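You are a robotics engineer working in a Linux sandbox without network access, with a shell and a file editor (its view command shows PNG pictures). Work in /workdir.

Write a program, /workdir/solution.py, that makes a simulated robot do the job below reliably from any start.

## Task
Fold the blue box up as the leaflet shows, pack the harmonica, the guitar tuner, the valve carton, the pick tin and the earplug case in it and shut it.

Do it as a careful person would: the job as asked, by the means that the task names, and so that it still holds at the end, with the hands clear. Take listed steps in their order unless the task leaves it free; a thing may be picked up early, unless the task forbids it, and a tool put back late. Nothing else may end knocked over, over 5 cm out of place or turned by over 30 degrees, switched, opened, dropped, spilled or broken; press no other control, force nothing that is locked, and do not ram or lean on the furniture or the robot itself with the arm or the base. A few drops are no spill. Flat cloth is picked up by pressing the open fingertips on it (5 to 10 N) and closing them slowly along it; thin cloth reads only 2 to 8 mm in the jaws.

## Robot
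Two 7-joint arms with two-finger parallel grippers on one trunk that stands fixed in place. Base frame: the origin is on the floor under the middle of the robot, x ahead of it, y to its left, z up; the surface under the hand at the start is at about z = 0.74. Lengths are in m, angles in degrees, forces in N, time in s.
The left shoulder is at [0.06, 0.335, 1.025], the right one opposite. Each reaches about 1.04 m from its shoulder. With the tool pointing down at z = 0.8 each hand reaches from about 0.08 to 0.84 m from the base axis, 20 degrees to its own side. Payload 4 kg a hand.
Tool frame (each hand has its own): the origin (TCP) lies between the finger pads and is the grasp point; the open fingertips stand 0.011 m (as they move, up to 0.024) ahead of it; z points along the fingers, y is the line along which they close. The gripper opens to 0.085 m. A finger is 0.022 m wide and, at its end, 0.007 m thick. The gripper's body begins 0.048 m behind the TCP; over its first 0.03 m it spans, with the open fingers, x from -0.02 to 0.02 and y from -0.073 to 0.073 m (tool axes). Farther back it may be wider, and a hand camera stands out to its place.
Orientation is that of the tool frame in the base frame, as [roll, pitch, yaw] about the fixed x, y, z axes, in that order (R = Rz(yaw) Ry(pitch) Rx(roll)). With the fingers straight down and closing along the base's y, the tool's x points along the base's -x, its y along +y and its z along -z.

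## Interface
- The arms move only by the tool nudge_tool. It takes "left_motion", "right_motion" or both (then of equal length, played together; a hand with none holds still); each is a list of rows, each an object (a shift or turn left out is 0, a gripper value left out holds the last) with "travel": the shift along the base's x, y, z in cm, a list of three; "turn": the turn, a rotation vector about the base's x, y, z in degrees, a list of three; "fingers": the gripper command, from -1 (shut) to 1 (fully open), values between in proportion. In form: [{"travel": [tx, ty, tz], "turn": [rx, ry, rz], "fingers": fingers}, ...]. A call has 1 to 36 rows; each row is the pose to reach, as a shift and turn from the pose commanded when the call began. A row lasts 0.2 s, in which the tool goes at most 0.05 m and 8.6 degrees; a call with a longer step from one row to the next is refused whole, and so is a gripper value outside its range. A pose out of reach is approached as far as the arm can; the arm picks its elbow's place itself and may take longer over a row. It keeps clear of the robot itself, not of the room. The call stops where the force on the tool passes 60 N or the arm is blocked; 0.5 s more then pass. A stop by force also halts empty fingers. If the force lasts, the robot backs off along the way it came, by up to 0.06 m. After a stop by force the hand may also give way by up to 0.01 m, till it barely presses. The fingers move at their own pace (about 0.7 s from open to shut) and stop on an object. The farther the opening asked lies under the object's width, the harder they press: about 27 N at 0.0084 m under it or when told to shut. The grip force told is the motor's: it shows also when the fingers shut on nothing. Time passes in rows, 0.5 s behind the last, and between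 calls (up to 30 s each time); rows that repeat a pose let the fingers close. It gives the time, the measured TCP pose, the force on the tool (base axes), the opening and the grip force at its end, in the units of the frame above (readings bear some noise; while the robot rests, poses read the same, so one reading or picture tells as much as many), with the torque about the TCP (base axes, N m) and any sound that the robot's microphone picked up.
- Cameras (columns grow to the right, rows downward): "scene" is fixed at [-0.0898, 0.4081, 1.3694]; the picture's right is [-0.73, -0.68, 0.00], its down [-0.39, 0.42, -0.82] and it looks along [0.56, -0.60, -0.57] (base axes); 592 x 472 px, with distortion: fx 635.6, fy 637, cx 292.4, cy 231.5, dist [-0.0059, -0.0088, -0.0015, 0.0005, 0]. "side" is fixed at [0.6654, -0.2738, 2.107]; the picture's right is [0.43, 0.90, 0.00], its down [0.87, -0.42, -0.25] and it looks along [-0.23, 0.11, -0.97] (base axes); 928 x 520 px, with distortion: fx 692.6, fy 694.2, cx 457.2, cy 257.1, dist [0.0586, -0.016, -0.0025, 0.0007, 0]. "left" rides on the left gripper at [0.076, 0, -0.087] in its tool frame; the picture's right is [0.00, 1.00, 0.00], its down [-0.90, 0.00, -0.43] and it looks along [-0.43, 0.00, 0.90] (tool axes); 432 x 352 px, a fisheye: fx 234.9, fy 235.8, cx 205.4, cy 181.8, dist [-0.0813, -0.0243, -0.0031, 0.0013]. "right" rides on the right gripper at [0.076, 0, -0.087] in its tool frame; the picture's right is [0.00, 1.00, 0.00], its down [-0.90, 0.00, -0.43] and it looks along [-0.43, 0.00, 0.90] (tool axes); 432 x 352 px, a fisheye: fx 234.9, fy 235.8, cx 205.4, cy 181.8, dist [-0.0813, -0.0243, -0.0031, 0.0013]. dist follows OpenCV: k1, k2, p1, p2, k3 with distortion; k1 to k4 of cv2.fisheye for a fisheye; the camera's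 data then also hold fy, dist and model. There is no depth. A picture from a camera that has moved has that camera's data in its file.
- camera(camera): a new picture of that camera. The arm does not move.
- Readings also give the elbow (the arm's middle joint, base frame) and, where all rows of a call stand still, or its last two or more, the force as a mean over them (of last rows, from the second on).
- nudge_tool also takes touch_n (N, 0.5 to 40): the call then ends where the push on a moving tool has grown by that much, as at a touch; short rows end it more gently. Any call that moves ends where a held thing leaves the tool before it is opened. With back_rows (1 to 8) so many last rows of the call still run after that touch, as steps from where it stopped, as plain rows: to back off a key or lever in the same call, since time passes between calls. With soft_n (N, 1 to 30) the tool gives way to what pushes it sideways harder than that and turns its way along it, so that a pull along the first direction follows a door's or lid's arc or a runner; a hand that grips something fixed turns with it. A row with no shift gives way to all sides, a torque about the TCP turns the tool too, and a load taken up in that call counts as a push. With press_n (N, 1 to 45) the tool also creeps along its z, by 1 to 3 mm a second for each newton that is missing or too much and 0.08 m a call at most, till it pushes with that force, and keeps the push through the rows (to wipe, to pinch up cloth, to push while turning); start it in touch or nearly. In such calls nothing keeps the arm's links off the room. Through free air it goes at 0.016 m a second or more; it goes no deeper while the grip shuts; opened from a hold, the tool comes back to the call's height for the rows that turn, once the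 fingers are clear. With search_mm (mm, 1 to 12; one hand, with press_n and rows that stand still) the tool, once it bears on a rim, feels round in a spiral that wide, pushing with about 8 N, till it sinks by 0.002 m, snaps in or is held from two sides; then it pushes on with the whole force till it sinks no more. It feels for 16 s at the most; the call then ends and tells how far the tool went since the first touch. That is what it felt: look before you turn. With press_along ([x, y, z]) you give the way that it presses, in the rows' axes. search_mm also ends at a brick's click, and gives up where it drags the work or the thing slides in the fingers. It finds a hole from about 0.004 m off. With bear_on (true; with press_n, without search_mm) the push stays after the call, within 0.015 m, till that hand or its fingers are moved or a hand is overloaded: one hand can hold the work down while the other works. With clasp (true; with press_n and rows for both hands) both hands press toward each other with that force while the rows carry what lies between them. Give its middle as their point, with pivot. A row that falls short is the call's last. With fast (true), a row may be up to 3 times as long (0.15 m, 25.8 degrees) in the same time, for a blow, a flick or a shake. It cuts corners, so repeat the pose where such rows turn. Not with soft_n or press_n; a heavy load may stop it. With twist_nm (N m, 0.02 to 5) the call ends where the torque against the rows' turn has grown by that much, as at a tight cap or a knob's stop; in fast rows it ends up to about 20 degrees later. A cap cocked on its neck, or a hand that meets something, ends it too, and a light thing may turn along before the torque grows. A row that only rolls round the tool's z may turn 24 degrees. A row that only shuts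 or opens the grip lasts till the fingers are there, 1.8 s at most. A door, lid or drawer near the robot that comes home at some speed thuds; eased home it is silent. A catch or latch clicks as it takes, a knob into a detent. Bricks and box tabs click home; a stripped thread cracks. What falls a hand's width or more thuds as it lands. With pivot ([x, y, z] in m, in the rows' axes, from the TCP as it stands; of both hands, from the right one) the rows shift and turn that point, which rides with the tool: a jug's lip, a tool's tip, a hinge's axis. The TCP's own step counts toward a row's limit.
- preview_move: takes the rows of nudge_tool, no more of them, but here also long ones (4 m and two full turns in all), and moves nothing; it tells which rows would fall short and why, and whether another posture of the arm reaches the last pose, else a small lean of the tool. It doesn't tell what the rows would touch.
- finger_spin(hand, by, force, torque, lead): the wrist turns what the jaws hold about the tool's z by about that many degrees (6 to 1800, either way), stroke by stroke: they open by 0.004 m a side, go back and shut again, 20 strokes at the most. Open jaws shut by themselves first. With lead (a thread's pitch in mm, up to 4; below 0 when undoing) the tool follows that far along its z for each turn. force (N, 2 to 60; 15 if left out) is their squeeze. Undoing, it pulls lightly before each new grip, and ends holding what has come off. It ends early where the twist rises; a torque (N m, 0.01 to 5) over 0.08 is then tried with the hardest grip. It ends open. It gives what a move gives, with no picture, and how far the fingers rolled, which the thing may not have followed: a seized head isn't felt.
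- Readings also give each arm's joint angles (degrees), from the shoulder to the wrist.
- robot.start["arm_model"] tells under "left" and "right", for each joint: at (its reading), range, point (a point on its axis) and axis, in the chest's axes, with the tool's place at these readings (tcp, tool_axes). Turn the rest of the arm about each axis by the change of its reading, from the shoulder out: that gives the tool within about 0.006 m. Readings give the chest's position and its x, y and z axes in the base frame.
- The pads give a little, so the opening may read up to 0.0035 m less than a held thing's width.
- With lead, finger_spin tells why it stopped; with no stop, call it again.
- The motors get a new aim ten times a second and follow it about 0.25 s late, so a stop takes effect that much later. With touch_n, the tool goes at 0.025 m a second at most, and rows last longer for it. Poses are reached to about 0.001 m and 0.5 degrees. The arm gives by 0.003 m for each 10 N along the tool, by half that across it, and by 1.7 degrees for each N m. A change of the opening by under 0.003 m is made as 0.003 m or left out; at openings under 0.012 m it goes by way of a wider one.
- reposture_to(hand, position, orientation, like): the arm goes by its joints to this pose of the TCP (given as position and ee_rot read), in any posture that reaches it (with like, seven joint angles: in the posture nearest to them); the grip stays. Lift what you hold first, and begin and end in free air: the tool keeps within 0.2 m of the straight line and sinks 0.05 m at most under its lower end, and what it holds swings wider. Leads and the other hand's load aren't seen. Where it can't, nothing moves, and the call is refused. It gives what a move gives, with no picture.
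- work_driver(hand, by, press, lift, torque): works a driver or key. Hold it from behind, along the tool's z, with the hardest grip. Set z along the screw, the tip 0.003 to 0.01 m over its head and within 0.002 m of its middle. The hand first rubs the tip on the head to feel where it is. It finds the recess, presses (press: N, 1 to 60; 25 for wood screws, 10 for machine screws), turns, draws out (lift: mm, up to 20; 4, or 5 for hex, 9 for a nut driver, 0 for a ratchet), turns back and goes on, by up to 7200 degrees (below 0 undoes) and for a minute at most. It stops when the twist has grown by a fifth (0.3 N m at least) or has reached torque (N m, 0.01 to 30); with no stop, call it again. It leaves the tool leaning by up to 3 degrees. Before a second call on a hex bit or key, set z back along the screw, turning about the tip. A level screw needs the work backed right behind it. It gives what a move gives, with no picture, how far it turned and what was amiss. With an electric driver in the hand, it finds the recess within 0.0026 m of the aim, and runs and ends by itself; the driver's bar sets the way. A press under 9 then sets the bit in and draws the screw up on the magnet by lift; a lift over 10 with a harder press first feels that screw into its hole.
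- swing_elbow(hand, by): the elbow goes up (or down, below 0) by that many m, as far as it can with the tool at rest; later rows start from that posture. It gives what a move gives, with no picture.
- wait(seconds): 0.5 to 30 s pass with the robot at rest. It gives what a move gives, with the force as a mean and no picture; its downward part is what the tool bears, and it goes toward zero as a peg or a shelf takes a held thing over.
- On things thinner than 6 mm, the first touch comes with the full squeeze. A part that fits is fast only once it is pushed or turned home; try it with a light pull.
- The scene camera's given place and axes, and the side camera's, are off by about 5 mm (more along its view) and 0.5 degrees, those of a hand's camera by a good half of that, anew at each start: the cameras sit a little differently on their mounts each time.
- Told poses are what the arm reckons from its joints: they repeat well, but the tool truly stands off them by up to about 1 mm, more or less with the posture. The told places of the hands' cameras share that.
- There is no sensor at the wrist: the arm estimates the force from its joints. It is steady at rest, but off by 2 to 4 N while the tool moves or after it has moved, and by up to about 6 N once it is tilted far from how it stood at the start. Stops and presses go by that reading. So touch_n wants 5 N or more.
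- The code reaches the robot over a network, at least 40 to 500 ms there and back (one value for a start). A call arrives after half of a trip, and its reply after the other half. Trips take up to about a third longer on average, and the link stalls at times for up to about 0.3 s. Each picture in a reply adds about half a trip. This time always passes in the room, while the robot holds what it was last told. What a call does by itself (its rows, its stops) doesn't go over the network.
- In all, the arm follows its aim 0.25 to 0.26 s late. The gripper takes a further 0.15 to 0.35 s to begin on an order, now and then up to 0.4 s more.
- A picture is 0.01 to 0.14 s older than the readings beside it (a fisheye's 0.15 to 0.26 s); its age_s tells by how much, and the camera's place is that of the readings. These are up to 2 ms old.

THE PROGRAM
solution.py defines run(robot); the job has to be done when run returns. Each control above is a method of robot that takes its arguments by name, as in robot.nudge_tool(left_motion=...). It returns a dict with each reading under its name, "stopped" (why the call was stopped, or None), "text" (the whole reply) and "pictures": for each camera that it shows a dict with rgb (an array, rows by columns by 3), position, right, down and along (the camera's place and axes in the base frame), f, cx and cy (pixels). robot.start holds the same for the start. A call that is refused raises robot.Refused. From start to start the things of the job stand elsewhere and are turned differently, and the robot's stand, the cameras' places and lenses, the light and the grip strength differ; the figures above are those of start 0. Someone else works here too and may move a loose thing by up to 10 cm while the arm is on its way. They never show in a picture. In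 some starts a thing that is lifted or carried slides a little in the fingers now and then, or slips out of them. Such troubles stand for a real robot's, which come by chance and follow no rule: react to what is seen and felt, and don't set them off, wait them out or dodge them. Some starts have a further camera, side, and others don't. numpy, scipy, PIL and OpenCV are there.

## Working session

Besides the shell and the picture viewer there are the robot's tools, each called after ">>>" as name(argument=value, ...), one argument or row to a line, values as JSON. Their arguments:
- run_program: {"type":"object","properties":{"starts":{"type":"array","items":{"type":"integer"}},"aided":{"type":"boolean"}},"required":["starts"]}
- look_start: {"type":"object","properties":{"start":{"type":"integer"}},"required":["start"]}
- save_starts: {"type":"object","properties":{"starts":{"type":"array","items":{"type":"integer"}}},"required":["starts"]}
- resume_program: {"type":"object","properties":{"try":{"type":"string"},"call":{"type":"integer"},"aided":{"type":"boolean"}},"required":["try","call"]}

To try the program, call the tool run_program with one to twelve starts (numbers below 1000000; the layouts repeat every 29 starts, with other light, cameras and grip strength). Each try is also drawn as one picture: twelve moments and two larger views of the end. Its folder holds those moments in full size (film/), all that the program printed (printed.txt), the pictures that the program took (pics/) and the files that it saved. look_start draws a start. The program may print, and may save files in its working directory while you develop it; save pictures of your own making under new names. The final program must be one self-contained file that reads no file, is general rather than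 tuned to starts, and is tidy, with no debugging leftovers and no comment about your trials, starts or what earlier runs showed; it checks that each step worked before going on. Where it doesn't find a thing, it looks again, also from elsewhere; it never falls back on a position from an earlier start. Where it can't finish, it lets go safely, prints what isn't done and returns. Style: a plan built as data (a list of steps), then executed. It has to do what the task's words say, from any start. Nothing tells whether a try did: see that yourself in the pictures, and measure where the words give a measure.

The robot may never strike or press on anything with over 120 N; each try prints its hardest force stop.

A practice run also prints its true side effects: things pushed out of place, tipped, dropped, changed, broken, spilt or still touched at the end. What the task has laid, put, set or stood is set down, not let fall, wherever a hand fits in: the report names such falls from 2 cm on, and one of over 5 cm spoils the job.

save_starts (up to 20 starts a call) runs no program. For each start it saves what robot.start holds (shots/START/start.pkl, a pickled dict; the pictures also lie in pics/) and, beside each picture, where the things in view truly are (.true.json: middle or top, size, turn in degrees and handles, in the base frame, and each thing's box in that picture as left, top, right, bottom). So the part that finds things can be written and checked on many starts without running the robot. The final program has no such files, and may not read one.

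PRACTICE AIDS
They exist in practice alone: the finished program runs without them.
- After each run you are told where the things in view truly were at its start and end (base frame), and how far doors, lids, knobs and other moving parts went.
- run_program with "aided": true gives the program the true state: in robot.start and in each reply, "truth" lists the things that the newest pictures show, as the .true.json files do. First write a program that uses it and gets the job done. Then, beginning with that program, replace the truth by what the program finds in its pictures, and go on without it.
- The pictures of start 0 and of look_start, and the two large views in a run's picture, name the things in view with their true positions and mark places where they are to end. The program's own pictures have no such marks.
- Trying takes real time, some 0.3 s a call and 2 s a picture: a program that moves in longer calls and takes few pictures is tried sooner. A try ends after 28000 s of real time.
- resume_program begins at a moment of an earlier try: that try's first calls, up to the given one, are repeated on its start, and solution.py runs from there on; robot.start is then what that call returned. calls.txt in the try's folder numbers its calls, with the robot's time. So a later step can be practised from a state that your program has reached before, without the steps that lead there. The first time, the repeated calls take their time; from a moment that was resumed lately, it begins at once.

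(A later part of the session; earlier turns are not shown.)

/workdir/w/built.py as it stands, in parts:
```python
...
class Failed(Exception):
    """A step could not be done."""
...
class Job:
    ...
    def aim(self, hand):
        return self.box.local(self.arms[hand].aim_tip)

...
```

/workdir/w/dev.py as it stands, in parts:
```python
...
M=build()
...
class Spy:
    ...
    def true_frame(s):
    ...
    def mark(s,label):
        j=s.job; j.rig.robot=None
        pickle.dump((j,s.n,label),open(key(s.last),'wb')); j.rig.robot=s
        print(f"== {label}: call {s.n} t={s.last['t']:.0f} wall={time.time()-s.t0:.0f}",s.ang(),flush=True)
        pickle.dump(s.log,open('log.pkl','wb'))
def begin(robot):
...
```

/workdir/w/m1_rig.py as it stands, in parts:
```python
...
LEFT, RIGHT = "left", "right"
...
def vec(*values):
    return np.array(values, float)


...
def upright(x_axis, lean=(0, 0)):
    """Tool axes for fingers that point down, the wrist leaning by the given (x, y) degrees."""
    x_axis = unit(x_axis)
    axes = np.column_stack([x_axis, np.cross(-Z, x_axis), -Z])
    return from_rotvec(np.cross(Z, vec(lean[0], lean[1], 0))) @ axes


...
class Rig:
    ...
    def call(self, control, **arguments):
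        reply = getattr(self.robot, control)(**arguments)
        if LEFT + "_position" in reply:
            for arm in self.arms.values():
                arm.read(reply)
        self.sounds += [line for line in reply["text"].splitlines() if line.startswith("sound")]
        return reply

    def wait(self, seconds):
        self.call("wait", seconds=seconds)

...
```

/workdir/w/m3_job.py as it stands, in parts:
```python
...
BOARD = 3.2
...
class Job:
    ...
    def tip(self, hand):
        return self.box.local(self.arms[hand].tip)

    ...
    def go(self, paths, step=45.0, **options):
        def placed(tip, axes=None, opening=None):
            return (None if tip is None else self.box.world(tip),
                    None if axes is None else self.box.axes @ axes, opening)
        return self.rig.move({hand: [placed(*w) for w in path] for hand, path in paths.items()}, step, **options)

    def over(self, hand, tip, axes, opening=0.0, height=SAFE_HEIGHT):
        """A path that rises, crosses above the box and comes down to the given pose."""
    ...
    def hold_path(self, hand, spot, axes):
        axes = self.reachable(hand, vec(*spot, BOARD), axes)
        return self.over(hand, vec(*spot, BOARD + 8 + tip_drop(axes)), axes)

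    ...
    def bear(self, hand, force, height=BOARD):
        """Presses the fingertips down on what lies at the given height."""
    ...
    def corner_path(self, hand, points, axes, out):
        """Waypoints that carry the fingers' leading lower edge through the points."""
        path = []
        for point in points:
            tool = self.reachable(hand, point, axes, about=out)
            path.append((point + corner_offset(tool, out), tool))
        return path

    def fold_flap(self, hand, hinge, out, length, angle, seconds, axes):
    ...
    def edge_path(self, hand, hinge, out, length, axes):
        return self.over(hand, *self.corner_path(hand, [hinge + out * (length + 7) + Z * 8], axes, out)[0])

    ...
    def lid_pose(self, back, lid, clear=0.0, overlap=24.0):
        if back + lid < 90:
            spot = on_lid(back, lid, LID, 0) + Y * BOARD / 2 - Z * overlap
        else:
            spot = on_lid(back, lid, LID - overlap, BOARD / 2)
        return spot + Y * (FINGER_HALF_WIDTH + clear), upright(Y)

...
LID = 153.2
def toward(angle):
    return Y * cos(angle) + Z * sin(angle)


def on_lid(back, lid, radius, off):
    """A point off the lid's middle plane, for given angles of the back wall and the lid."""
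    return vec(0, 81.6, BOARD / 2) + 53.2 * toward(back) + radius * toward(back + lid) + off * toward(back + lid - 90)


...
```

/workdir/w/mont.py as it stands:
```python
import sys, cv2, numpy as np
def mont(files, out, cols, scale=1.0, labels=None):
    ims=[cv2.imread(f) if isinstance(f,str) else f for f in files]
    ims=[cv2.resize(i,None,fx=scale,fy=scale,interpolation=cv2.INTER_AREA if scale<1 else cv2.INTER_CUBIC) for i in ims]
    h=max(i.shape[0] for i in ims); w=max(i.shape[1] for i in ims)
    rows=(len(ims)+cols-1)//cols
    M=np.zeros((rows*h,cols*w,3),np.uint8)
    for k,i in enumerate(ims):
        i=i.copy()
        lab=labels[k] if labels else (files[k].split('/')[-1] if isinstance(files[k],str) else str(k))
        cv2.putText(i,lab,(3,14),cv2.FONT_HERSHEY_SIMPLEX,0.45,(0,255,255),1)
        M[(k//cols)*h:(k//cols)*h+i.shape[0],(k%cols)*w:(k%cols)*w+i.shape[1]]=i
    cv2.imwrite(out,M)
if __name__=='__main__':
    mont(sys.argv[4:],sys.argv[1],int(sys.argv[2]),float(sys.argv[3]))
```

View /workdir/w/a.png

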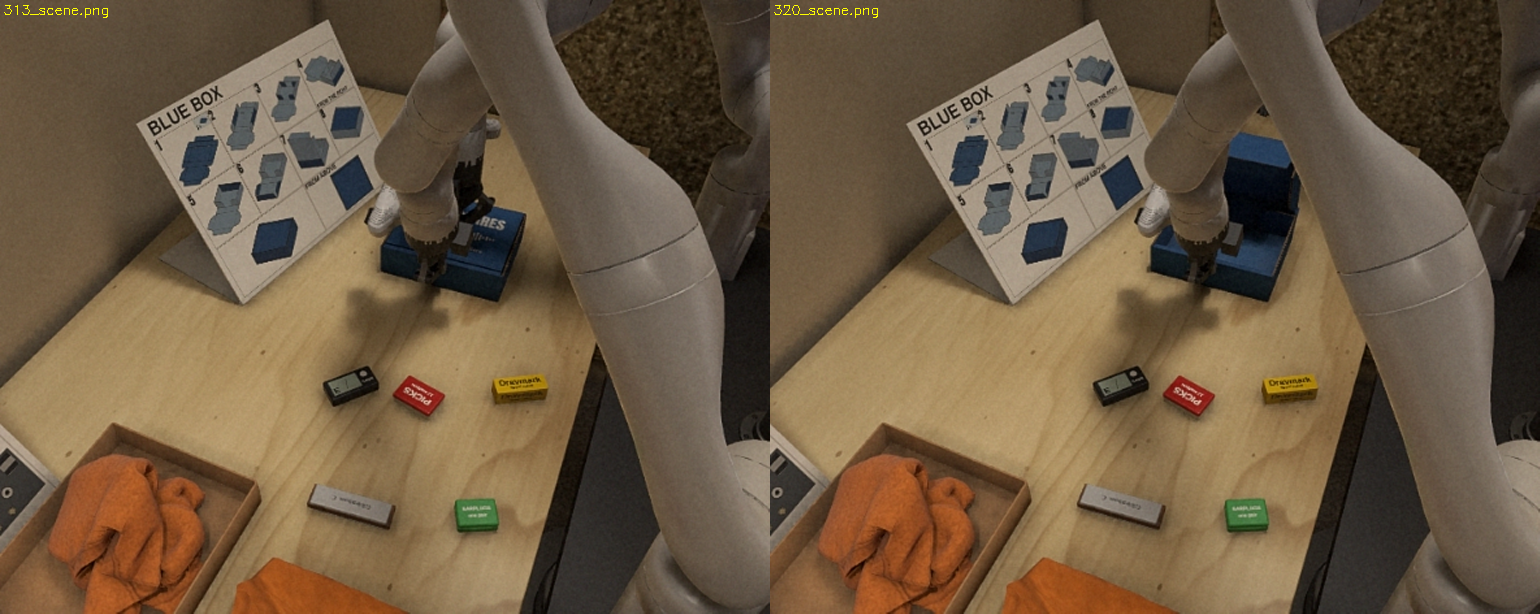

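```bash
cd /workdir; for r in 027 030 032 033 035; do echo "#### $r"; tail -n +4 runs/${r}_start1/solution.py; done; tail -22 runs/032_start1/printed.txt | cut -c1-160
```

```text
#### 027
def run(robot):
    s,j,label=begin(robot); s.skip=('back ear',)
    def look(): s.camera(camera='side'); j.box=s.true_frame()
    look()
    ax=upright(Y,(0,32))
    j.go({RIGHT:[(j.tip(RIGHT)+Z*90,),(vec(68,0,95),ax),(vec(68,-85,72),ax)]})
    for k in range(7):
        j.go({RIGHT:[(j.aim(RIGHT)-Z*4,)],LEFT:[(j.aim(LEFT)-Z*2,)]},step=3)
        if j.rig.sounds: break
    j.rig.wait(2)
    s.camera(camera='scene');s.camera(camera='left'); look(); s.mark('pushed')
    j.go({RIGHT:[(j.tip(RIGHT)+Z*20,),(vec(60,0,120),)]})
    j.go({LEFT:[(None,None,40)]*3+[(j.tip(LEFT)+Z*70,)]}); look(); s.camera(camera='left'); s.mark('roll')
#### 030
def run(robot):
    s,j,label=begin(robot); s.skip=('ear','side','front wall','inner','wall top')
    def look(): s.camera(camera='side'); j.box=s.true_frame()
    look(); s.verbose=False
    for hinge,out,hold,ang,ax in ((vec(92,226,0),X,(-25,195),164,upright(-X,(2,0))),(vec(-92,226,0),-X,(25,195),164,upright(-X,(-2,0)))):
        s.verbose=False
        j.go({RIGHT:j.edge_path(RIGHT,hinge,out,45,ax)})
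        j.go({LEFT:j.hold_path(LEFT,hold,upright(-X,(0,-28)))})
        s.verbose=True; j.bear(LEFT,38)
        j.fold_flap(RIGHT,hinge,out,44.5,ang,25,ax); 
        s.verbose=False
        j.go({LEFT:[(j.tip(LEFT)+Z*20,),(j.tip(LEFT)+vec(0,-60,110),)]})
        look(); s.mark('wing')
    j.go({LEFT:j.hold_path(LEFT,(-20,0),upright(-X,(0,-22)))}); j.bear(LEFT,20); s.verbose=True
    j.lift_lid(RIGHT,42,8); look(); s.mark('lifted')
    s.camera(camera='scene')
#### 032
def run(robot):
    s,j,label=begin(robot); s.skip=('front ear','side','inner','wall top','front wall')
    def look(): s.camera(camera='side'); j.box=s.true_frame()
    look(); s.verbose=True
    j.go({RIGHT:[(vec(0,250,150),upright(-Y),0)]})
    j.rig.call('swing_elbow',hand=RIGHT,by=0.2)
    j.go({RIGHT:j.over(RIGHT,*j.lid_pose(9,0,10))})
    j.go({RIGHT:[j.lid_pose(9,0,-6)]},step=5)
    for part in (((15,15),(25,20)),((40,20),(55,20)),((70,19),(80,15),(90,15))):
        if j.go({RIGHT:[j.lid_pose(*a) for a in part]},step=10): return
    j.rig.wait(20); look()
    j.go({RIGHT:[j.lid_pose(a,0,5) for a in (90,75,60,45,35)]},step=20); look(); s.camera(camera='scene'); s.mark('back')
    j.go({RIGHT:[j.lid_pose(a,12) for a in (40,50,60,77,90)]},step=20)
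    j.go({RIGHT:[j.lid_pose(90,a) for a in (20,30,42)]},step=15); look()
    j.go({LEFT:[(j.tip(LEFT)+Z*10,),(vec(-20,-40,70),),(vec(-20,-150,90),)]}); look(); s.mark('half')
    for a in (55,65,72,78,84,90):
        j.go({RIGHT:[j.lid_pose(90,a)]},step=8)
    look(); s.camera(camera='scene'); j.rig.wait(10); s.mark('down')
    j.go({RIGHT:[(j.tip(RIGHT)+Z*10,)]},step=3);look()
    j.go({RIGHT:[j.lid_pose(90,a) for a in (70,50,30,10)]+[j.lid_pose(a,0) for a in (80,60)]},step=20); look(); j.rig.wait(5); s.camera(camera='scene')
#### 033
def run(robot):
    s,j,label=begin(robot); s.skip=('front ear','side','inner','wall top','front wall')
    def look(): s.camera(camera='side'); j.box=s.true_frame()
    look(); s.verbose=False
    ax=upright(-X,(0,-25))
    j.go({LEFT:[(j.tip(LEFT)+Z*10,),(vec(-10,-40,80),),(vec(0,-110,80),ax),(vec(0,-105,42),),(vec(0,-90.5,42),)]})
    j.go({RIGHT:[(vec(0,280,130),upright(-X)),(vec(0,280,130),upright(Y))]})
    s.verbose=True
    j.go({RIGHT:[j.lid_pose(40,0,12)]})
    j.go({RIGHT:[j.lid_pose(a,12) for a in (40,50,60,77,90)]},step=20)
    j.go({RIGHT:[j.lid_pose(90,a) for a in (20,30,42)]},step=15); s.camera(camera='side')
    s.mark('half')
    for a in (55,65,72,78,84,90):
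        if j.go({RIGHT:[j.lid_pose(90,a)]},step=8): break
    s.camera(camera='side'); s.camera(camera='scene'); j.rig.wait(10); s.mark('down')
    j.go({RIGHT:[(j.tip(RIGHT)+Z*10,)]},step=3);s.camera(camera='side')
    j.go({RIGHT:[j.lid_pose(90,a) for a in (70,50,30,10)]+[j.lid_pose(a,0) for a in (80,60)]},step=20); look(); j.rig.wait(5); s.camera(camera='scene')
#### 035
def run(robot):
    s,j,label=begin(robot); s.skip=('ear','side','front wall','inner','wall top')
    def look(): s.camera(camera='side'); j.box=s.true_frame()
    look(); s.verbose=False
    j.go({RIGHT:[(vec(0,300,130),upright(Y))]})
    for hinge,out,hold,ang,sec,ax in ((vec(92,226,0),X,(-25,195),100,0.5,upright(-X,(2,0))),(vec(-92,226,0),-X,(25,195),100,0.5,upright(-X,(-2,0))),(vec(0,288,0),Y,(0,205),152,25,upright(Y,(0,2)))):
        s.verbose=False
        j.go({RIGHT:j.edge_path(RIGHT,hinge,out,45,ax)})
        j.go({LEFT:j.hold_path(LEFT,hold,upright(-X,(0,-28)))})
        j.bear(LEFT,40); s.verbose=True
        j.fold_flap(RIGHT,hinge,out,44.5,ang,sec,ax); 
        s.verbose=False
        j.go({LEFT:[(j.tip(LEFT)+Z*20,),(j.tip(LEFT)+vec(0,-60,110),)]})
        look(); s.mark('wing')
    j.go({LEFT:j.hold_path(LEFT,(-20,0),upright(-X,(0,-22)))}); j.bear(LEFT,20)
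    j.lift_lid(RIGHT,48,8); look(); s.mark('lifted')
    j.go({RIGHT:[(vec(0,250,150),upright(Y),0)]})
    j.rig.call('swing_elbow',hand=RIGHT,by=0.2)
    j.go({RIGHT:j.over(RIGHT,*j.lid_pose(12,0,10))})
    j.go({RIGHT:[j.lid_pose(12,0,-6)]},step=5)
    j.go({RIGHT:[j.lid_pose(*a) for a in ((18,15),(25,20),(40,20),(55,20),(70,19),(80,15),(90,12))]},step=10)
    j.rig.wait(10)
    j.go({RIGHT:[j.lid_pose(a,0,5) for a in (90,75,60,45,35)]},step=20); look(); s.mark('back')
    j.go({LEFT:[(j.tip(LEFT)+Z*10,),(vec(-10,-40,80),),(vec(0,-110,80),upright(-X,(0,-25))),(vec(0,-105,42),),(vec(0,-90.5,42),)]})
    j.go({RIGHT:[j.lid_pose(a,12) for a in (40,50,60,77,90)]+[j.lid_pose(90,a) for a in (20,30,42,50)]},step=15); s.verbose=True; j.rig.wait(15)
    j.go({RIGHT:[j.lid_pose(*a) for a in ((85,40),(70,32),(55,28),(45,20),(40,15))]},step=15)
    j.go({LEFT:[(vec(0,-110,42),),(vec(0,-110,120),)]}); look(); s.camera(camera='right'); s.camera(camera='scene'); s.mark('dry')
243  R[  0.5 296.6  11.2] F[-1  5  3] box[-0.2 -0.4]-0 ELB-0.46 lbe=87 lid=-2 lf=98
244  R[  1.3 251.9 109.2] F[2 1 1] box[-0.3 -1.4]-0 bw=31 lbe=87 lid=11 lf=98
245  R[  1.1 164.4 169.2] F[ 0  0 -1] box[ 0.7 -1.4]-0 bw=61 lbe=88 lid=12 lf=98
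246  R[  0.9  60.5 180.2] F[ 1 -2 -1] box[ 0.7 -1.4]-0 bw=90 lbe=90 lid=14 lf=98
247  box[ 0.7 -1.4]-0 bw=90 lbe=90 lid=13 lf=98
249  R[  1.3 268.7  95.6] F[ 0 -2  0] box[0.1 0.3]-0 bw=42 lbe=88 lf=98
== back: call 251 t=662 wall=50 bw=42 lbe=88 lf=98
252  R[  1.   67.5 181.6] F[ 0  0 -1] box[0.1 0.3]-0 bw=90 lbe=90 lid=11 lf=98
253  R[  2.7  35.6 172.7] F[ 6 15 16] box[ 0.9 -4.7]-2 bw=90 lbe=90 lid=24 lf=90 right hand out of reach, approached as far as the arm can: row 5 (row 5: the ar
255  L[-24.5   3.1   5.8] F[ 1 -6 23] box[0.1 0.3]0 bw=90 lbe=90 lid=24 lf=90 left hand out of reach, approached as far as the arm can: row 1 (row 1: the arm wo
== half: call 256 t=669 wall=61 bw=90 lbe=90 lid=24 lf=90
257  R[  0.3  40.  172.6] F[ 5 15 16] box[0.1 0.3]0 bw=90 lbe=90 lid=24 lf=89 right hand out of reach, approached as far as the arm can: row 1 (row 1: the arm w
258  R[  0.3  39.9 172.6] F[ 5 15 16] box[ 0.1 -0.7]0 bw=90 lbe=90 lid=24 lf=89 right hand out of reach, approached as far as the arm can: row 1 (row 1: the arm
259  R[  0.3  39.8 172.6] F[ 5 14 16] box[ 0.1 -0.7]0 bw=90 lbe=90 lid=24 lf=89 right hand out of reach, approached as far as the arm can: row 1 (row 1: the arm
260  R[  0.3  39.7 172.6] F[ 5 14 16] box[ 0.1 -0.7]0 bw=90 lbe=90 lid=24 lf=89 right hand out of reach, approached as far as the arm can: row 1 (row 1: the arm
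261  R[  0.3  39.6 172.5] F[ 5 14 16] box[ 0.1 -0.7]0 bw=90 lbe=90 lid=24 lf=89 right hand out of reach, approached as far as the arm can: row 1 (row 1: the arm
262  R[  0.3  39.6 172.5] F[ 5 14 16] box[ 0.1 -0.7]0 bw=90 lbe=90 lid=24 lf=89 right hand out of reach, approached as far as the arm can: row 1 (row 1: the arm
265  box[ 0.4 -0.9]-1 bw=90 lbe=90 lid=24 lf=90
== down: call 265 t=686 wall=82 bw=90 lbe=90 lid=24 lf=90
266  R[  0.8  38.1 175.4] F[ 4 11  3] box[ 0.4 -0.9]-1/tilt1 bw=90 lbe=90 lid=22 lf=96
268  R[  0.3  39.3 175.5] F[ 4 11  3] box[0.1 0.3]-0/tilt1 bw=90 lbe=90 lid=22 lf=96 right hand out of reach, approached as far as the arm can: row 1 (row 1: th
270  box[ 0.1 -0.7]-0/tilt1 bw=90 lbe=90 lid=22 lf=96
```

```bash
cd /workdir; sed -i 's/line.startswith("sound")/line.startswith("heard")/' w/m1_rig.py
cat >> w/m3_job.py <<'E'


def on_flap(back, lid, flap, radius):
    """A point on the tuck flap's outer face."""
    total = back + lid + flap
    return on_lid(back, lid, LID, 0) + radius * toward(total) + BOARD / 2 * toward(total - 90)
E
cat > solution.py <<'E'
import sys; sys.path.insert(0,'/workdir/w')
from dev import *
globals().update({k:v for k,v in M.__dict__.items() if not k.startswith('__')})
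def run(robot):
    s,j,label=begin(robot); s.skip=('ear','side','front wall','inner','wall top')
    def look(): s.camera(camera='side'); j.box=s.true_frame()
    look(); s.verbose=False
    j.go({RIGHT:[(vec(0,300,130),upright(Y))]})
    for hinge,out,hold,ang,sec,ax in ((vec(92,226,0),X,(-25,195),164,25,upright(-X,(2,0))),(vec(-92,226,0),-X,(25,195),164,25,upright(-X,(-2,0))),(vec(0,288,0),Y,(0,205),125,1,upright(Y,(0,2)))):
        j.go({RIGHT:j.edge_path(RIGHT,hinge,out,45,ax)})
        j.go({LEFT:j.hold_path(LEFT,hold,upright(-X,(0,-28)))})
        j.bear(LEFT,40)
        j.fold_flap(RIGHT,hinge,out,44.5,ang,sec,ax); 
        j.go({LEFT:[(j.tip(LEFT)+Z*20,),(j.tip(LEFT)+vec(0,-60,110),)]})
        look(); s.mark('wing')
    j.go({LEFT:j.hold_path(LEFT,(-20,0),upright(-X,(0,-22)))}); j.bear(LEFT,25)
    j.rig.call('swing_elbow',hand=RIGHT,by=0.2); s.mark('held')
    ax=upright(Y,(0,2)); s.verbose=True
    def P(*a): return j.corner_path(RIGHT,[on_flap(*a)],ax,Y)[0]
    j.go({RIGHT:[(vec(0,335,60),ax),(vec(0,335,29),),P(0,0,90,27),P(0,0,100,27)]},step=8)
    for part in ((5,12),(20,30),(45,60),(75,88)):
        j.go({RIGHT:[P(a,6,np.interp(a,(10,70),(98,82)),27) for a in part]},step=12)
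    j.rig.wait(15); s.camera(camera='scene')
    j.go({RIGHT:[P(a,3,np.interp(a,(40,88),(55,82)),27) for a in (75,60,45,35)]},step=20); look(); s.mark('back')
E
```

```text
(no output)
```

>>> resume_program(
  try="027_start1",
  call=136,
  aided=true,
)

```text
start 1: the program ran to its end; ended at 510 s after 68 calls; force stops 0; side effects: spares box is still touched; spares box roll is still touched; picture: runs/038_start1/film.png
truly, at the start (base frame, m): blue box middle [0.434, -0.176, 0.741], turned -176.0 degrees; harmonica middle [0.406, 0.305, 0.749], turned 7.0 degrees; blue box inside top [0.434, -0.178, 0.743], turned -176.0 degrees; guitar tuner middle [0.484, 0.14, 0.748], turned -130.0 degrees; valve carton middle [0.27, 0.057, 0.752], turned -149.0 degrees; pick tin middle [0.391, 0.123, 0.749], turned -12.0 degrees; earplug case middle [0.267, 0.257, 0.749], turned -154.0 degrees; orange t-shirt middle [0.615, 0.445, 0.778], its own corners (two of the hem, then the upper outer ends) [[0.603, 0.426, 0.745], [0.612, 0.477, 0.746], [0.585, 0.533, 0.745], [0.676, 0.395, 0.745]], the middle of its top edge [0.608, 0.47, 0.813], 18% lying open; card tray middle [0.615, 0.455, 0.762], turned -90.0 degrees; blue box front wall middle [0.426, -0.068, 0.741], turned to -0.0 degrees (shut 90.0, open 0.0); blue box wall top middle [0.424, -0.038, 0.741], turned to -0.0 degrees (shut 90.0, open 0.0); folded orange t-shirt middle [0.363, 0.49, 0.771], turned -89.0 degrees; blue box inner wall middle [0.422, -0.009, 0.741], turned to -0.0 degrees (shut 90.0, open 0.0); blue box left front ear middle [0.549, -0.06, 0.741], turned to -0.0 degrees (shut 90.0, open 0.0); blue box left side middle [0.557, -0.167, 0.741], turned to 0.0 degrees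 (shut 90.0, open 0.0); folded orange t-shirt middle [0.373, 0.495, 0.75], turned -91.0 degrees
truly, at the end (base frame, m): blue box middle [0.441, -0.174, 0.741], turned -176.0 degrees; harmonica middle [0.406, 0.305, 0.749], turned 7.0 degrees; blue box inside top [0.441, -0.176, 0.743], turned -176.0 degrees; guitar tuner middle [0.484, 0.14, 0.748], turned -130.0 degrees; valve carton middle [0.27, 0.057, 0.752], turned -149.0 degrees; pick tin middle [0.391, 0.123, 0.749], turned -12.0 degrees; earplug case middle [0.267, 0.257, 0.749], turned -154.0 degrees; blue box inner wall middle [0.436, -0.099, 0.768], turned to 88.5 degrees (shut 90.0, open 0.0); blue box front wall middle [0.436, -0.092, 0.768], turned to 89.5 degrees (shut 90.0, open 0.0); blue box left side middle [0.538, -0.168, 0.768], turned to 89.4 degrees (shut 90.0, open 0.0); blue box wall top middle [0.436, -0.096, 0.794], turned to 91.7 degrees (shut 90.0, open 0.0); blue box left back ear middle [0.513, -0.249, 0.768], turned to 87.4 degrees (shut 90.0, open 0.0); blue box right side middle [0.344, -0.18, 0.768], turned to 89.4 degrees (shut 90.0, open 0.0); blue box back wall middle [0.448, -0.282, 0.741], turned to -0.0 degrees (shut 90.0, open 0.0); blue box right back ear middle [0.379, -0.257, 0.768], turned to 88.7 degrees (shut 90.0, open 0.0); blue box lid flap middle [0.46, -0.47, 0.762], turned to 66.3 degrees (shut 90.0, open 0.0)
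truly, parts that move: blue box front wall turns from 90 (shut) to 0 (open) degrees: -0 at the start, -0 to 89.5 on the way, 89.5 at the end; blue box wall top turns from 90 (shut) to 0 (open) degrees: -0 at the start, -0 to 91.7 on the way, 91.7 at the end; blue box inner wall turns from 90 (shut) to 0 (open) degrees: -0 at the start, -0 to 88.5 on the way, 88.5 at the end; blue box left front ear turns from 90 (shut) to 0 (open) degrees: -0 at the start, -0 to -0 on the way, -0 at the end; blue box left side turns from 90 (shut) to 0 (open) degrees: 0 at the start, 0 to 89.5 on the way, 89.4 at the end; blue box right front ear turns from 90 (shut) to 0 (open) degrees: 89.6 at the start, 89.6 to 89.6 on the way, 89.6 at the end; blue box right side turns from 90 (shut) to 0 (open) degrees: 89.5 at the start, 89.4 to 89.5 on the way, 89.4 at the end; blue box right back ear turns from 90 (shut) to 0 (open) degrees: 88.8 at the start, 88.7 to 88.8 on the way, 88.7 at the end
resumed after roll
== wing: call 157 t=385 wall=121 rlw=96
== wing: call 177 t=443 wall=246 llw=96 rlw=96
== wing: call 192 t=472 wall=310 llw=96 lf=66 rlw=96
195  box[-0.3  0.1]0 lf=66 right hand out of reach, approached as far as the arm can: row 1
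== held: call 195 t=477 wall=318 lf=66
196  R[ -0.2 295.7  28.4] F[-1 -2  0] box[0.7 0.1]0 lf=98
197  R[ -0.3 280.1  85.1] F[2 0 0] box[0.7 0.1]0 lid=8 lf=94
198  R[  0.1 246.5 140.5] F[ 0 -1  0] box[0.7 0.1]0 
199  R[ -0.  157.4 202.5] F[ 2 -3  0] box[0.7 0.1]0 
200  R[ -0.1  56.1 211. ] F[ 0 -1 -1] box[ 0.7 -0.9]0 
201  box[ 0.7 -0.9]0 
203  R[  0.  256.5 154.4] F[-1 -3  0] box[ 0.7 -0.9]0 
== back: call 204 t=509 wall=377
```

```bash
cd /workdir; ls runs/038_start1/pics; python3 w/mont.py w/a.png 2 1.0 $(ls runs/038_start1/pics/*.png | tail -2)
```

```text
169_left.json
169_left.png
170_side.json
170_side.png
192_side.json
192_side.png
214_side.json
214_side.png
230_side.json
230_side.png
241_scene.json
241_scene.png
243_side.json
243_side.png
```

View /workdir/w/a.png

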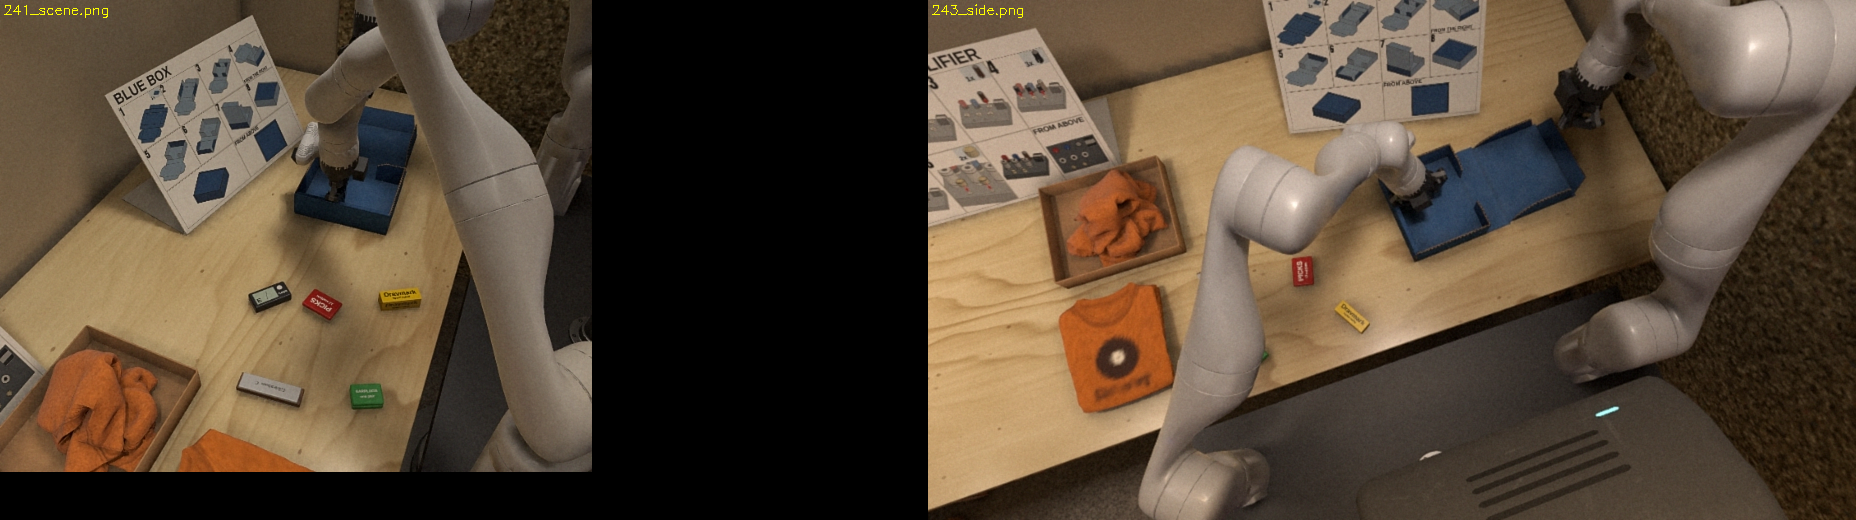

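```bash
cd /workdir; cat > solution.py <<'E'
import sys; sys.path.insert(0,'/workdir/w')
from dev import *
globals().update({k:v for k,v in M.__dict__.items() if not k.startswith('__')})
def run(robot):
    s,j,label=begin(robot); s.skip=('ear','side','front wall','inner','wall top')
    def look(): s.camera(camera='side'); j.box=s.true_frame()
    ax=upright(Y,(0,2)); s.verbose=True
    def P(*a): return j.corner_path(RIGHT,[on_flap(*a)],ax,Y)[0]
    j.go({RIGHT:[(vec(0,335,60),ax),(vec(0,335,12),)]},step=20); look()
    for f in (66,80,90,100,110,120,110,100,90,80,70):
        j.go({RIGHT:[P(0,0,f,14)]*3},step=3)
    j.go({RIGHT:[(vec(0,325,5),),(vec(0,298,5),)]},step=8)
    def Q(a,l): 
        p=on_lid(a,l,LID,0)+Y*(1.6+11-2); return (p+Z*np.interp(a,(0,30),(3.4,-10)),ax)
    for part in (((2,5),(5,10)),((12,15),(25,20)),((40,20),(55,20)),((70,19),(80,15),(90,12))):
        j.go({RIGHT:[Q(*a) for a in part]},step=10)
    j.rig.wait(15); s.camera(camera='scene')
    j.go({RIGHT:[j.lid_pose(a,0,5) for a in (90,75,60,45,35)]},step=20); look(); s.mark('back')
E
```

```text
(no output)
```

>>> resume_program(
  try="038_start1",
  call=195,
  aided=true,
)

```text
start 1: the program ran to its end; ended at 528 s after 22 calls; force stops 0; side effects: spares box is still touched; spares box roll is still touched; picture: runs/039_start1/film.png
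truly, at the start (base frame, m): blue box middle [0.434, -0.176, 0.741], turned -176.0 degrees; harmonica middle [0.406, 0.305, 0.749], turned 7.0 degrees; blue box inside top [0.434, -0.178, 0.743], turned -176.0 degrees; guitar tuner middle [0.484, 0.14, 0.748], turned -130.0 degrees; valve carton middle [0.27, 0.057, 0.752], turned -149.0 degrees; pick tin middle [0.391, 0.123, 0.749], turned -12.0 degrees; earplug case middle [0.267, 0.257, 0.749], turned -154.0 degrees; orange t-shirt middle [0.615, 0.445, 0.778], its own corners (two of the hem, then the upper outer ends) [[0.603, 0.426, 0.745], [0.612, 0.477, 0.746], [0.585, 0.533, 0.745], [0.676, 0.395, 0.745]], the middle of its top edge [0.608, 0.47, 0.813], 18% lying open; card tray middle [0.615, 0.455, 0.762], turned -90.0 degrees; blue box front wall middle [0.426, -0.068, 0.741], turned to -0.0 degrees (shut 90.0, open 0.0); blue box wall top middle [0.424, -0.038, 0.741], turned to -0.0 degrees (shut 90.0, open 0.0); folded orange t-shirt middle [0.363, 0.49, 0.771], turned -89.0 degrees; blue box inner wall middle [0.422, -0.009, 0.741], turned to -0.0 degrees (shut 90.0, open 0.0); blue box left front ear middle [0.549, -0.06, 0.741], turned to -0.0 degrees (shut 90.0, open 0.0); blue box left side middle [0.557, -0.167, 0.741], turned to 0.0 degrees (shut 90.0, open 0.0); folded orange t-shirt middle [0.373, 0.495, 0.75], turned -91.0 degrees
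truly, at the end (base frame, m): blue box middle [0.441, -0.174, 0.741], turned -176.0 degrees; harmonica middle [0.406, 0.305, 0.749], turned 7.0 degrees; blue box inside top [0.441, -0.175, 0.743], turned -176.0 degrees; guitar tuner middle [0.484, 0.14, 0.748], turned -130.0 degrees; valve carton middle [0.27, 0.057, 0.752], turned -149.0 degrees; pick tin middle [0.391, 0.123, 0.749], turned -12.0 degrees; earplug case middle [0.267, 0.257, 0.749], turned -154.0 degrees; blue box lid flap middle [0.46, -0.462, 0.796], turned to 66.4 degrees (shut 90.0, open 0.0); blue box inner wall middle [0.436, -0.099, 0.768], turned to 88.4 degrees (shut 90.0, open 0.0); blue box front wall middle [0.436, -0.092, 0.768], turned to 89.5 degrees (shut 90.0, open 0.0); blue box left side middle [0.538, -0.167, 0.768], turned to 89.4 degrees (shut 90.0, open 0.0); blue box wall top middle [0.436, -0.095, 0.794], turned to 91.8 degrees (shut 90.0, open 0.0); blue box left back ear middle [0.514, -0.249, 0.768], turned to 87.3 degrees (shut 90.0, open 0.0); blue box right side middle [0.344, -0.18, 0.768], turned to 89.4 degrees (shut 90.0, open 0.0); blue box lid middle [0.455, -0.383, 0.758], turned to 12.2 degrees (shut 90.0, open 0.0); blue box back wall middle [0.448, -0.282, 0.741], turned to -0.0 degrees (shut 90.0, open 0.0)
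truly, parts that move: blue box front wall turns from 90 (shut) to 0 (open) degrees: -0 at the start, -0 to 89.5 on the way, 89.5 at the end; blue box wall top turns from 90 (shut) to 0 (open) degrees: -0 at the start, -0 to 91.8 on the way, 91.8 at the end; blue box inner wall turns from 90 (shut) to 0 (open) degrees: -0 at the start, -0 to 88.5 on the way, 88.4 at the end; blue box left front ear turns from 90 (shut) to 0 (open) degrees: -0 at the start, -0 to -0 on the way, -0 at the end; blue box left side turns from 90 (shut) to 0 (open) degrees: 0 at the start, 0 to 89.5 on the way, 89.4 at the end; blue box right front ear turns from 90 (shut) to 0 (open) degrees: 89.6 at the start, 89.6 to 89.6 on the way, 89.6 at the end; blue box right side turns from 90 (shut) to 0 (open) degrees: 89.5 at the start, 89.4 to 89.5 on the way, 89.4 at the end; blue box right back ear turns from 90 (shut) to 0 (open) degrees: 88.8 at the start, 88.7 to 88.8 on the way, 88.7 at the end
resumed after held
196  R[ -0.4 334.6  11.2] F[ 2 -2 -1] box[-0.3  0.1]0 lf=66
198  R[  0.1 305.9  13.8] F[ 1 -1  0] box[0.6 0.2]0 lf=81
199  R[ -0.  302.8  14.7] F[-1 -2  1] box[0.6 0.2]0 lf=84
200  R[  0.  300.6  15. ] F[ 0 -2  0] box[0.6 0.2]0 lf=87
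201  R[ -0.1 299.7  15.4] F[0 2 0] box[0.6 0.2]0 lf=89
202  R[ -0.  297.9  15.9] F[2 2 1] box[ 0.5 -0.8]0 lf=95
203  R[ -0.5 296.4  15.1] F[2 5 1] box[ 0.5 -0.8]0 lf=102
204  R[ -0.7 297.   15.6] F[1 2 0] box[ 0.5 -0.8]0 lf=98
205  R[ -0.6 299.   15.9] F[1 2 0] box[ 0.5 -0.8]0 lf=91
206  R[  0.1 300.   15.3] F[0 0 0] box[ 0.5 -0.8]0 lf=87
207  R[ -0.1 303.1  14.8] F[-2 -3 -1] box[ 0.5 -0.8]0 lf=83
208  R[ -0.5 305.   14. ] F[ 1 -3  0] box[ 0.5 -0.8]0 lf=81
209  R[ -0.2 299.5   6.8] F[0 0 4] box[ 0.5 -0.8]0 lf=88
210  R[ -0.1 294.8  46.7] F[1 1 1] box[ 0.5 -0.8]0 lid=6 lf=80
211  R[  0.3 249.5 124.2] F[1 0 1] box[ 0.5 -0.8]0 lid=34 lf=80
212  R[  0.4 161.7 182.5] F[ 0 -2 -1] box[ 0.5 -0.8]0 
213  R[ -0.   59.6 194.3] F[ 1 -2  1] box[ 0.5 -0.8]0 
214  box[ 0.5 -0.8]0 
216  R[  0.3 268.2  95.4] F[ 3 -2 -1] box[ 0.5 -0.8]0 lid=12 lf=66
== back: call 217 t=527 wall=74 lid=12 lf=66
```

```bash
cd /workdir; cat > solution.py <<'E'
import sys; sys.path.insert(0,'/workdir/w')
from dev import *
globals().update({k:v for k,v in M.__dict__.items() if not k.startswith('__')})
def run(robot):
    s,j,label=begin(robot); s.skip=('ear','side','front wall','inner','wall top')
    def look(): s.camera(camera='side'); j.box=s.true_frame()
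    def go(*a,**k):
        r=j.go(*a,**k)
        if r: raise Failed(r)
    look(); s.verbose=False
    for hinge,out,hold,ang,sec,ax in ((vec(0,288,0),Y,(0,205),98,0.5,upright(Y,(0,2))),):
        j.go({RIGHT:j.edge_path(RIGHT,hinge,out,45,ax)})
        j.go({LEFT:j.hold_path(LEFT,hold,upright(-X,(0,-28)))})
        j.bear(LEFT,40)
        j.fold_flap(RIGHT,hinge,out,44.5,ang,sec,ax); 
        j.go({LEFT:[(j.tip(LEFT)+Z*20,),(j.tip(LEFT)+vec(0,-60,110),)]})
        look(); s.mark('wing')
    j.go({LEFT:j.hold_path(LEFT,(-20,35),upright(-X,(0,-42)))}); j.bear(LEFT,20)
    j.rig.call('swing_elbow',hand=RIGHT,by=0.2); s.mark('held'); s.verbose=True
    def pose(back, flap, radius=20):
        return on_lid(back, 0, LID, 0) + radius * toward(back + flap), upright(-X, (0, 90 - back - flap))
    go({RIGHT:j.over(RIGHT,vec(0,306,20),upright(-X),opening=62.0,height=80)})
    go({RIGHT:[(vec(0,288+w/2-w/7,20),None,w) for w in (50,40,30,20,10,0,0,0)]})
    for part in ((10,20,30,45),(55,65,75),(82,88)):
        go({RIGHT:[pose(a,np.interp(a,(0,45,90),(90,58,42))) for a in part]},step=15)
    s.camera(camera='side'); j.rig.wait(15); s.camera(camera='scene')
    go({RIGHT:[pose(a,46) for a in (75,60,45)]},step=20)
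    go({RIGHT:[(None,None,30.0)]}); go({RIGHT:[pose(45,46,70)]}); look(); s.mark('back')
E
```

```text
(no output)
```

>>> resume_program(
  try="038_start1",
  call=177,
  aided=true,
)

```text
start 1: the program ran to its end; ended at 511 s after 31 calls; force stops 0; side effects: spares box is still touched; picture: runs/040_start1/film.png
truly, at the start (base frame, m): blue box middle [0.434, -0.176, 0.741], turned -176.0 degrees; harmonica middle [0.406, 0.305, 0.749], turned 7.0 degrees; blue box inside top [0.434, -0.178, 0.743], turned -176.0 degrees; guitar tuner middle [0.484, 0.14, 0.748], turned -130.0 degrees; valve carton middle [0.27, 0.057, 0.752], turned -149.0 degrees; pick tin middle [0.391, 0.123, 0.749], turned -12.0 degrees; earplug case middle [0.267, 0.257, 0.749], turned -154.0 degrees; orange t-shirt middle [0.615, 0.445, 0.778], its own corners (two of the hem, then the upper outer ends) [[0.603, 0.426, 0.745], [0.612, 0.477, 0.746], [0.585, 0.533, 0.745], [0.676, 0.395, 0.745]], the middle of its top edge [0.608, 0.47, 0.813], 18% lying open; card tray middle [0.615, 0.455, 0.762], turned -90.0 degrees; blue box front wall middle [0.426, -0.068, 0.741], turned to -0.0 degrees (shut 90.0, open 0.0); blue box wall top middle [0.424, -0.038, 0.741], turned to -0.0 degrees (shut 90.0, open 0.0); folded orange t-shirt middle [0.363, 0.49, 0.771], turned -89.0 degrees; blue box inner wall middle [0.422, -0.009, 0.741], turned to -0.0 degrees (shut 90.0, open 0.0); blue box left front ear middle [0.549, -0.06, 0.741], turned to -0.0 degrees (shut 90.0, open 0.0); blue box left side middle [0.557, -0.167, 0.741], turned to 0.0 degrees (shut 90.0, open 0.0); folded orange t-shirt middle [0.373, 0.495, 0.75], turned -91.0 degrees
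truly, at the end (base frame, m): blue box middle [0.441, -0.175, 0.741], turned -177.0 degrees; harmonica middle [0.406, 0.305, 0.749], turned 7.0 degrees; blue box inside top [0.442, -0.177, 0.743], turned -177.0 degrees; guitar tuner middle [0.484, 0.14, 0.748], turned -130.0 degrees; valve carton middle [0.27, 0.057, 0.752], turned -149.0 degrees; pick tin middle [0.391, 0.123, 0.749], turned -12.0 degrees; earplug case middle [0.267, 0.257, 0.749], turned -154.0 degrees; blue box left back ear middle [0.514, -0.25, 0.768], turned to 87.8 degrees (shut 90.0, open 0.0); blue box left side middle [0.538, -0.169, 0.768], turned to 89.4 degrees (shut 90.0, open 0.0); blue box back wall middle [0.448, -0.278, 0.758], turned to 37.9 degrees (shut 90.0, open 0.0); blue box lid flap middle [0.456, -0.421, 0.89], turned to 46.0 degrees (shut 90.0, open 0.0); blue box inner wall middle [0.437, -0.101, 0.768], turned to 88.6 degrees (shut 90.0, open 0.0); blue box front wall middle [0.437, -0.094, 0.768], turned to 89.5 degrees (shut 90.0, open 0.0); blue box wall top middle [0.437, -0.097, 0.794], turned to 90.6 degrees (shut 90.0, open 0.0); blue box right back ear middle [0.379, -0.258, 0.768], turned to 89.0 degrees (shut 90.0, open 0.0); blue box left front ear middle [0.504, -0.093, 0.768], turned to 89.6 degrees (shut 90.0, open 0.0)
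truly, parts that move: blue box front wall turns from 90 (shut) to 0 (open) degrees: -0 at the start, -0 to 89.5 on the way, 89.5 at the end; blue box wall top turns from 90 (shut) to 0 (open) degrees: -0 at the start, -0 to 91.2 on the way, 90.6 at the end; blue box inner wall turns from 90 (shut) to 0 (open) degrees: -0 at the start, -0 to 88.6 on the way, 88.6 at the end; blue box left front ear turns from 90 (shut) to 0 (open) degrees: -0 at the start, -0 to 89.6 on the way, 89.6 at the end; blue box left side turns from 90 (shut) to 0 (open) degrees: 0 at the start, 0 to 89.5 on the way, 89.4 at the end; blue box right front ear turns from 90 (shut) to 0 (open) degrees: 89.6 at the start, 89.6 to 89.6 on the way, 89.6 at the end; blue box right side turns from 90 (shut) to 0 (open) degrees: 89.5 at the start, 89.3 to 89.5 on the way, 89.3 at the end; blue box right back ear turns from 90 (shut) to 0 (open) degrees: 88.8 at the start, 88.7 to 89.1 on the way, 89 at the end
resumed after wing
== wing: call 193 t=471 wall=40 llw=96 lf=51 rlw=96
196  box[-0.  -0.1]0 lf=51 right hand out of reach, approached as far as the arm can: row 1
== held: call 196 t=476 wall=47 lf=51
197  R[  0.  305.7  19.7] F[-1 -5  0] w61.9 box[-0.  -0.1]0 lf=51
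198  R[ -0.8 287.4  21.3] F[ 2 -1  1] w2.7 box[-0.  -0.1]0 lf=90
199  R[ -0.3 222.5 165.9] F[-3 -3 -3] w3.2 box[-0.  -0.1]-1 bw=37 lid=11 lf=55
200  R[ -0.1 124.5 217. ] F[ 0 -2 -2] w2.7 box[-0.  -0.1]-1 bw=69 lid=8 lf=45
201  R[ -0.6  75.5 222.4] F[-1 -1 -4] w2.7 box[-0.  -0.1]-1 bw=83 lid=7 lf=40
203  box[ 1.  -0.2]-1 bw=83 lid=7 lf=41
205  R[ -0.5 226.5 167.8] F[ 1 -2  0] w3.2 box[-0.  -0.1]-1 bw=44 lid=1 lf=46
206  R[ -0.6 227.4 168.5] F[ 0 -2  0] w30.0 box[-0.  -0.1]-1 bw=40 lf=46
207  R[ -0.3 226.1 217.6] F[ 1 -2  1] w30.0 box[-0.  -0.1]-1 bw=38 lf=46
== back: call 208 t=511 wall=107 bw=38 lf=46
```

```bash
cd /workdir; cat > solution.py <<'E'
import sys; sys.path.insert(0,'/workdir/w')
from dev import *
globals().update({k:v for k,v in M.__dict__.items() if not k.startswith('__')})
def run(robot):
    s,j,label=begin(robot); s.skip=('ear','side','front wall','inner','wall top')
    def look(): s.camera(camera='side'); j.box=s.true_frame()
    def go(*a,**k):
        r=j.go(*a,**k)
        if r: raise Failed(r)
    look(); s.verbose=False
    ax=upright(-X,(0,-30))
    go({LEFT:[(j.tip(LEFT)+Z*10,),(vec(-10,-20,80),),(vec(0,-110,80),ax),(vec(0,-105,42),),(vec(0,-90.5,42),)]})
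    go({RIGHT:[(vec(0,275,200),upright(Y),0),j.lid_pose(38,0,18)]})
    go({RIGHT:[j.lid_pose(a,12) for a in (38,50,60,77,90)]+[j.lid_pose(90,a) for a in (20,30,45,60)]},step=15); s.verbose=True
    s.camera(camera='side'); s.mark('half')
    def P(lid,f,clear=0,r=28): return (on_flap(89,lid,f,r)+toward(89+lid+f-90)*clear+vec(0,-5,3),ax)
    go({LEFT:[(vec(0,-135,50),),(vec(0,-135,150),),P(60,46,20)]})
    go({LEFT:[P(60,46),P(62,62)]},step=6)
    go({RIGHT:[(j.aim(RIGHT)+vec(0,8,14),),(vec(0,115,130),),(vec(0,115,42),)]}); s.camera(camera='scene')
    go({RIGHT:[(vec(0,94.2,42),)]},step=6); s.camera(camera='side'); s.mark('handed')
    for a in ((64,75),(66,90),(68,104),(73,104),(78,102)): go({LEFT:[P(*a)]},step=5)
    s.camera(camera='scene'); s.mark('tucked')
    go({LEFT:[(j.aim(LEFT)+vec(0,-22,2),)]},step=4); j.rig.wait(3)
    go({LEFT:[(vec(0,-95,115),),(vec(0,-55,115),),(vec(0,-55,95),)]})
    go({LEFT:[(vec(0,-57,60),),(vec(0,-57,58),)]},step=5); j.rig.wait(20); s.mark('pressed')
    go({LEFT:[(vec(0,-57,90),),(vec(0,-150,150),)]},step=8); j.rig.wait(3)
    go({RIGHT:[(vec(0,120,42),),(vec(0,220,150),)]},step=8); s.camera(camera='side')
    for k in range(4): j.rig.wait(15)
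    s.camera(camera='scene')
E
```

```text
(no output)
```

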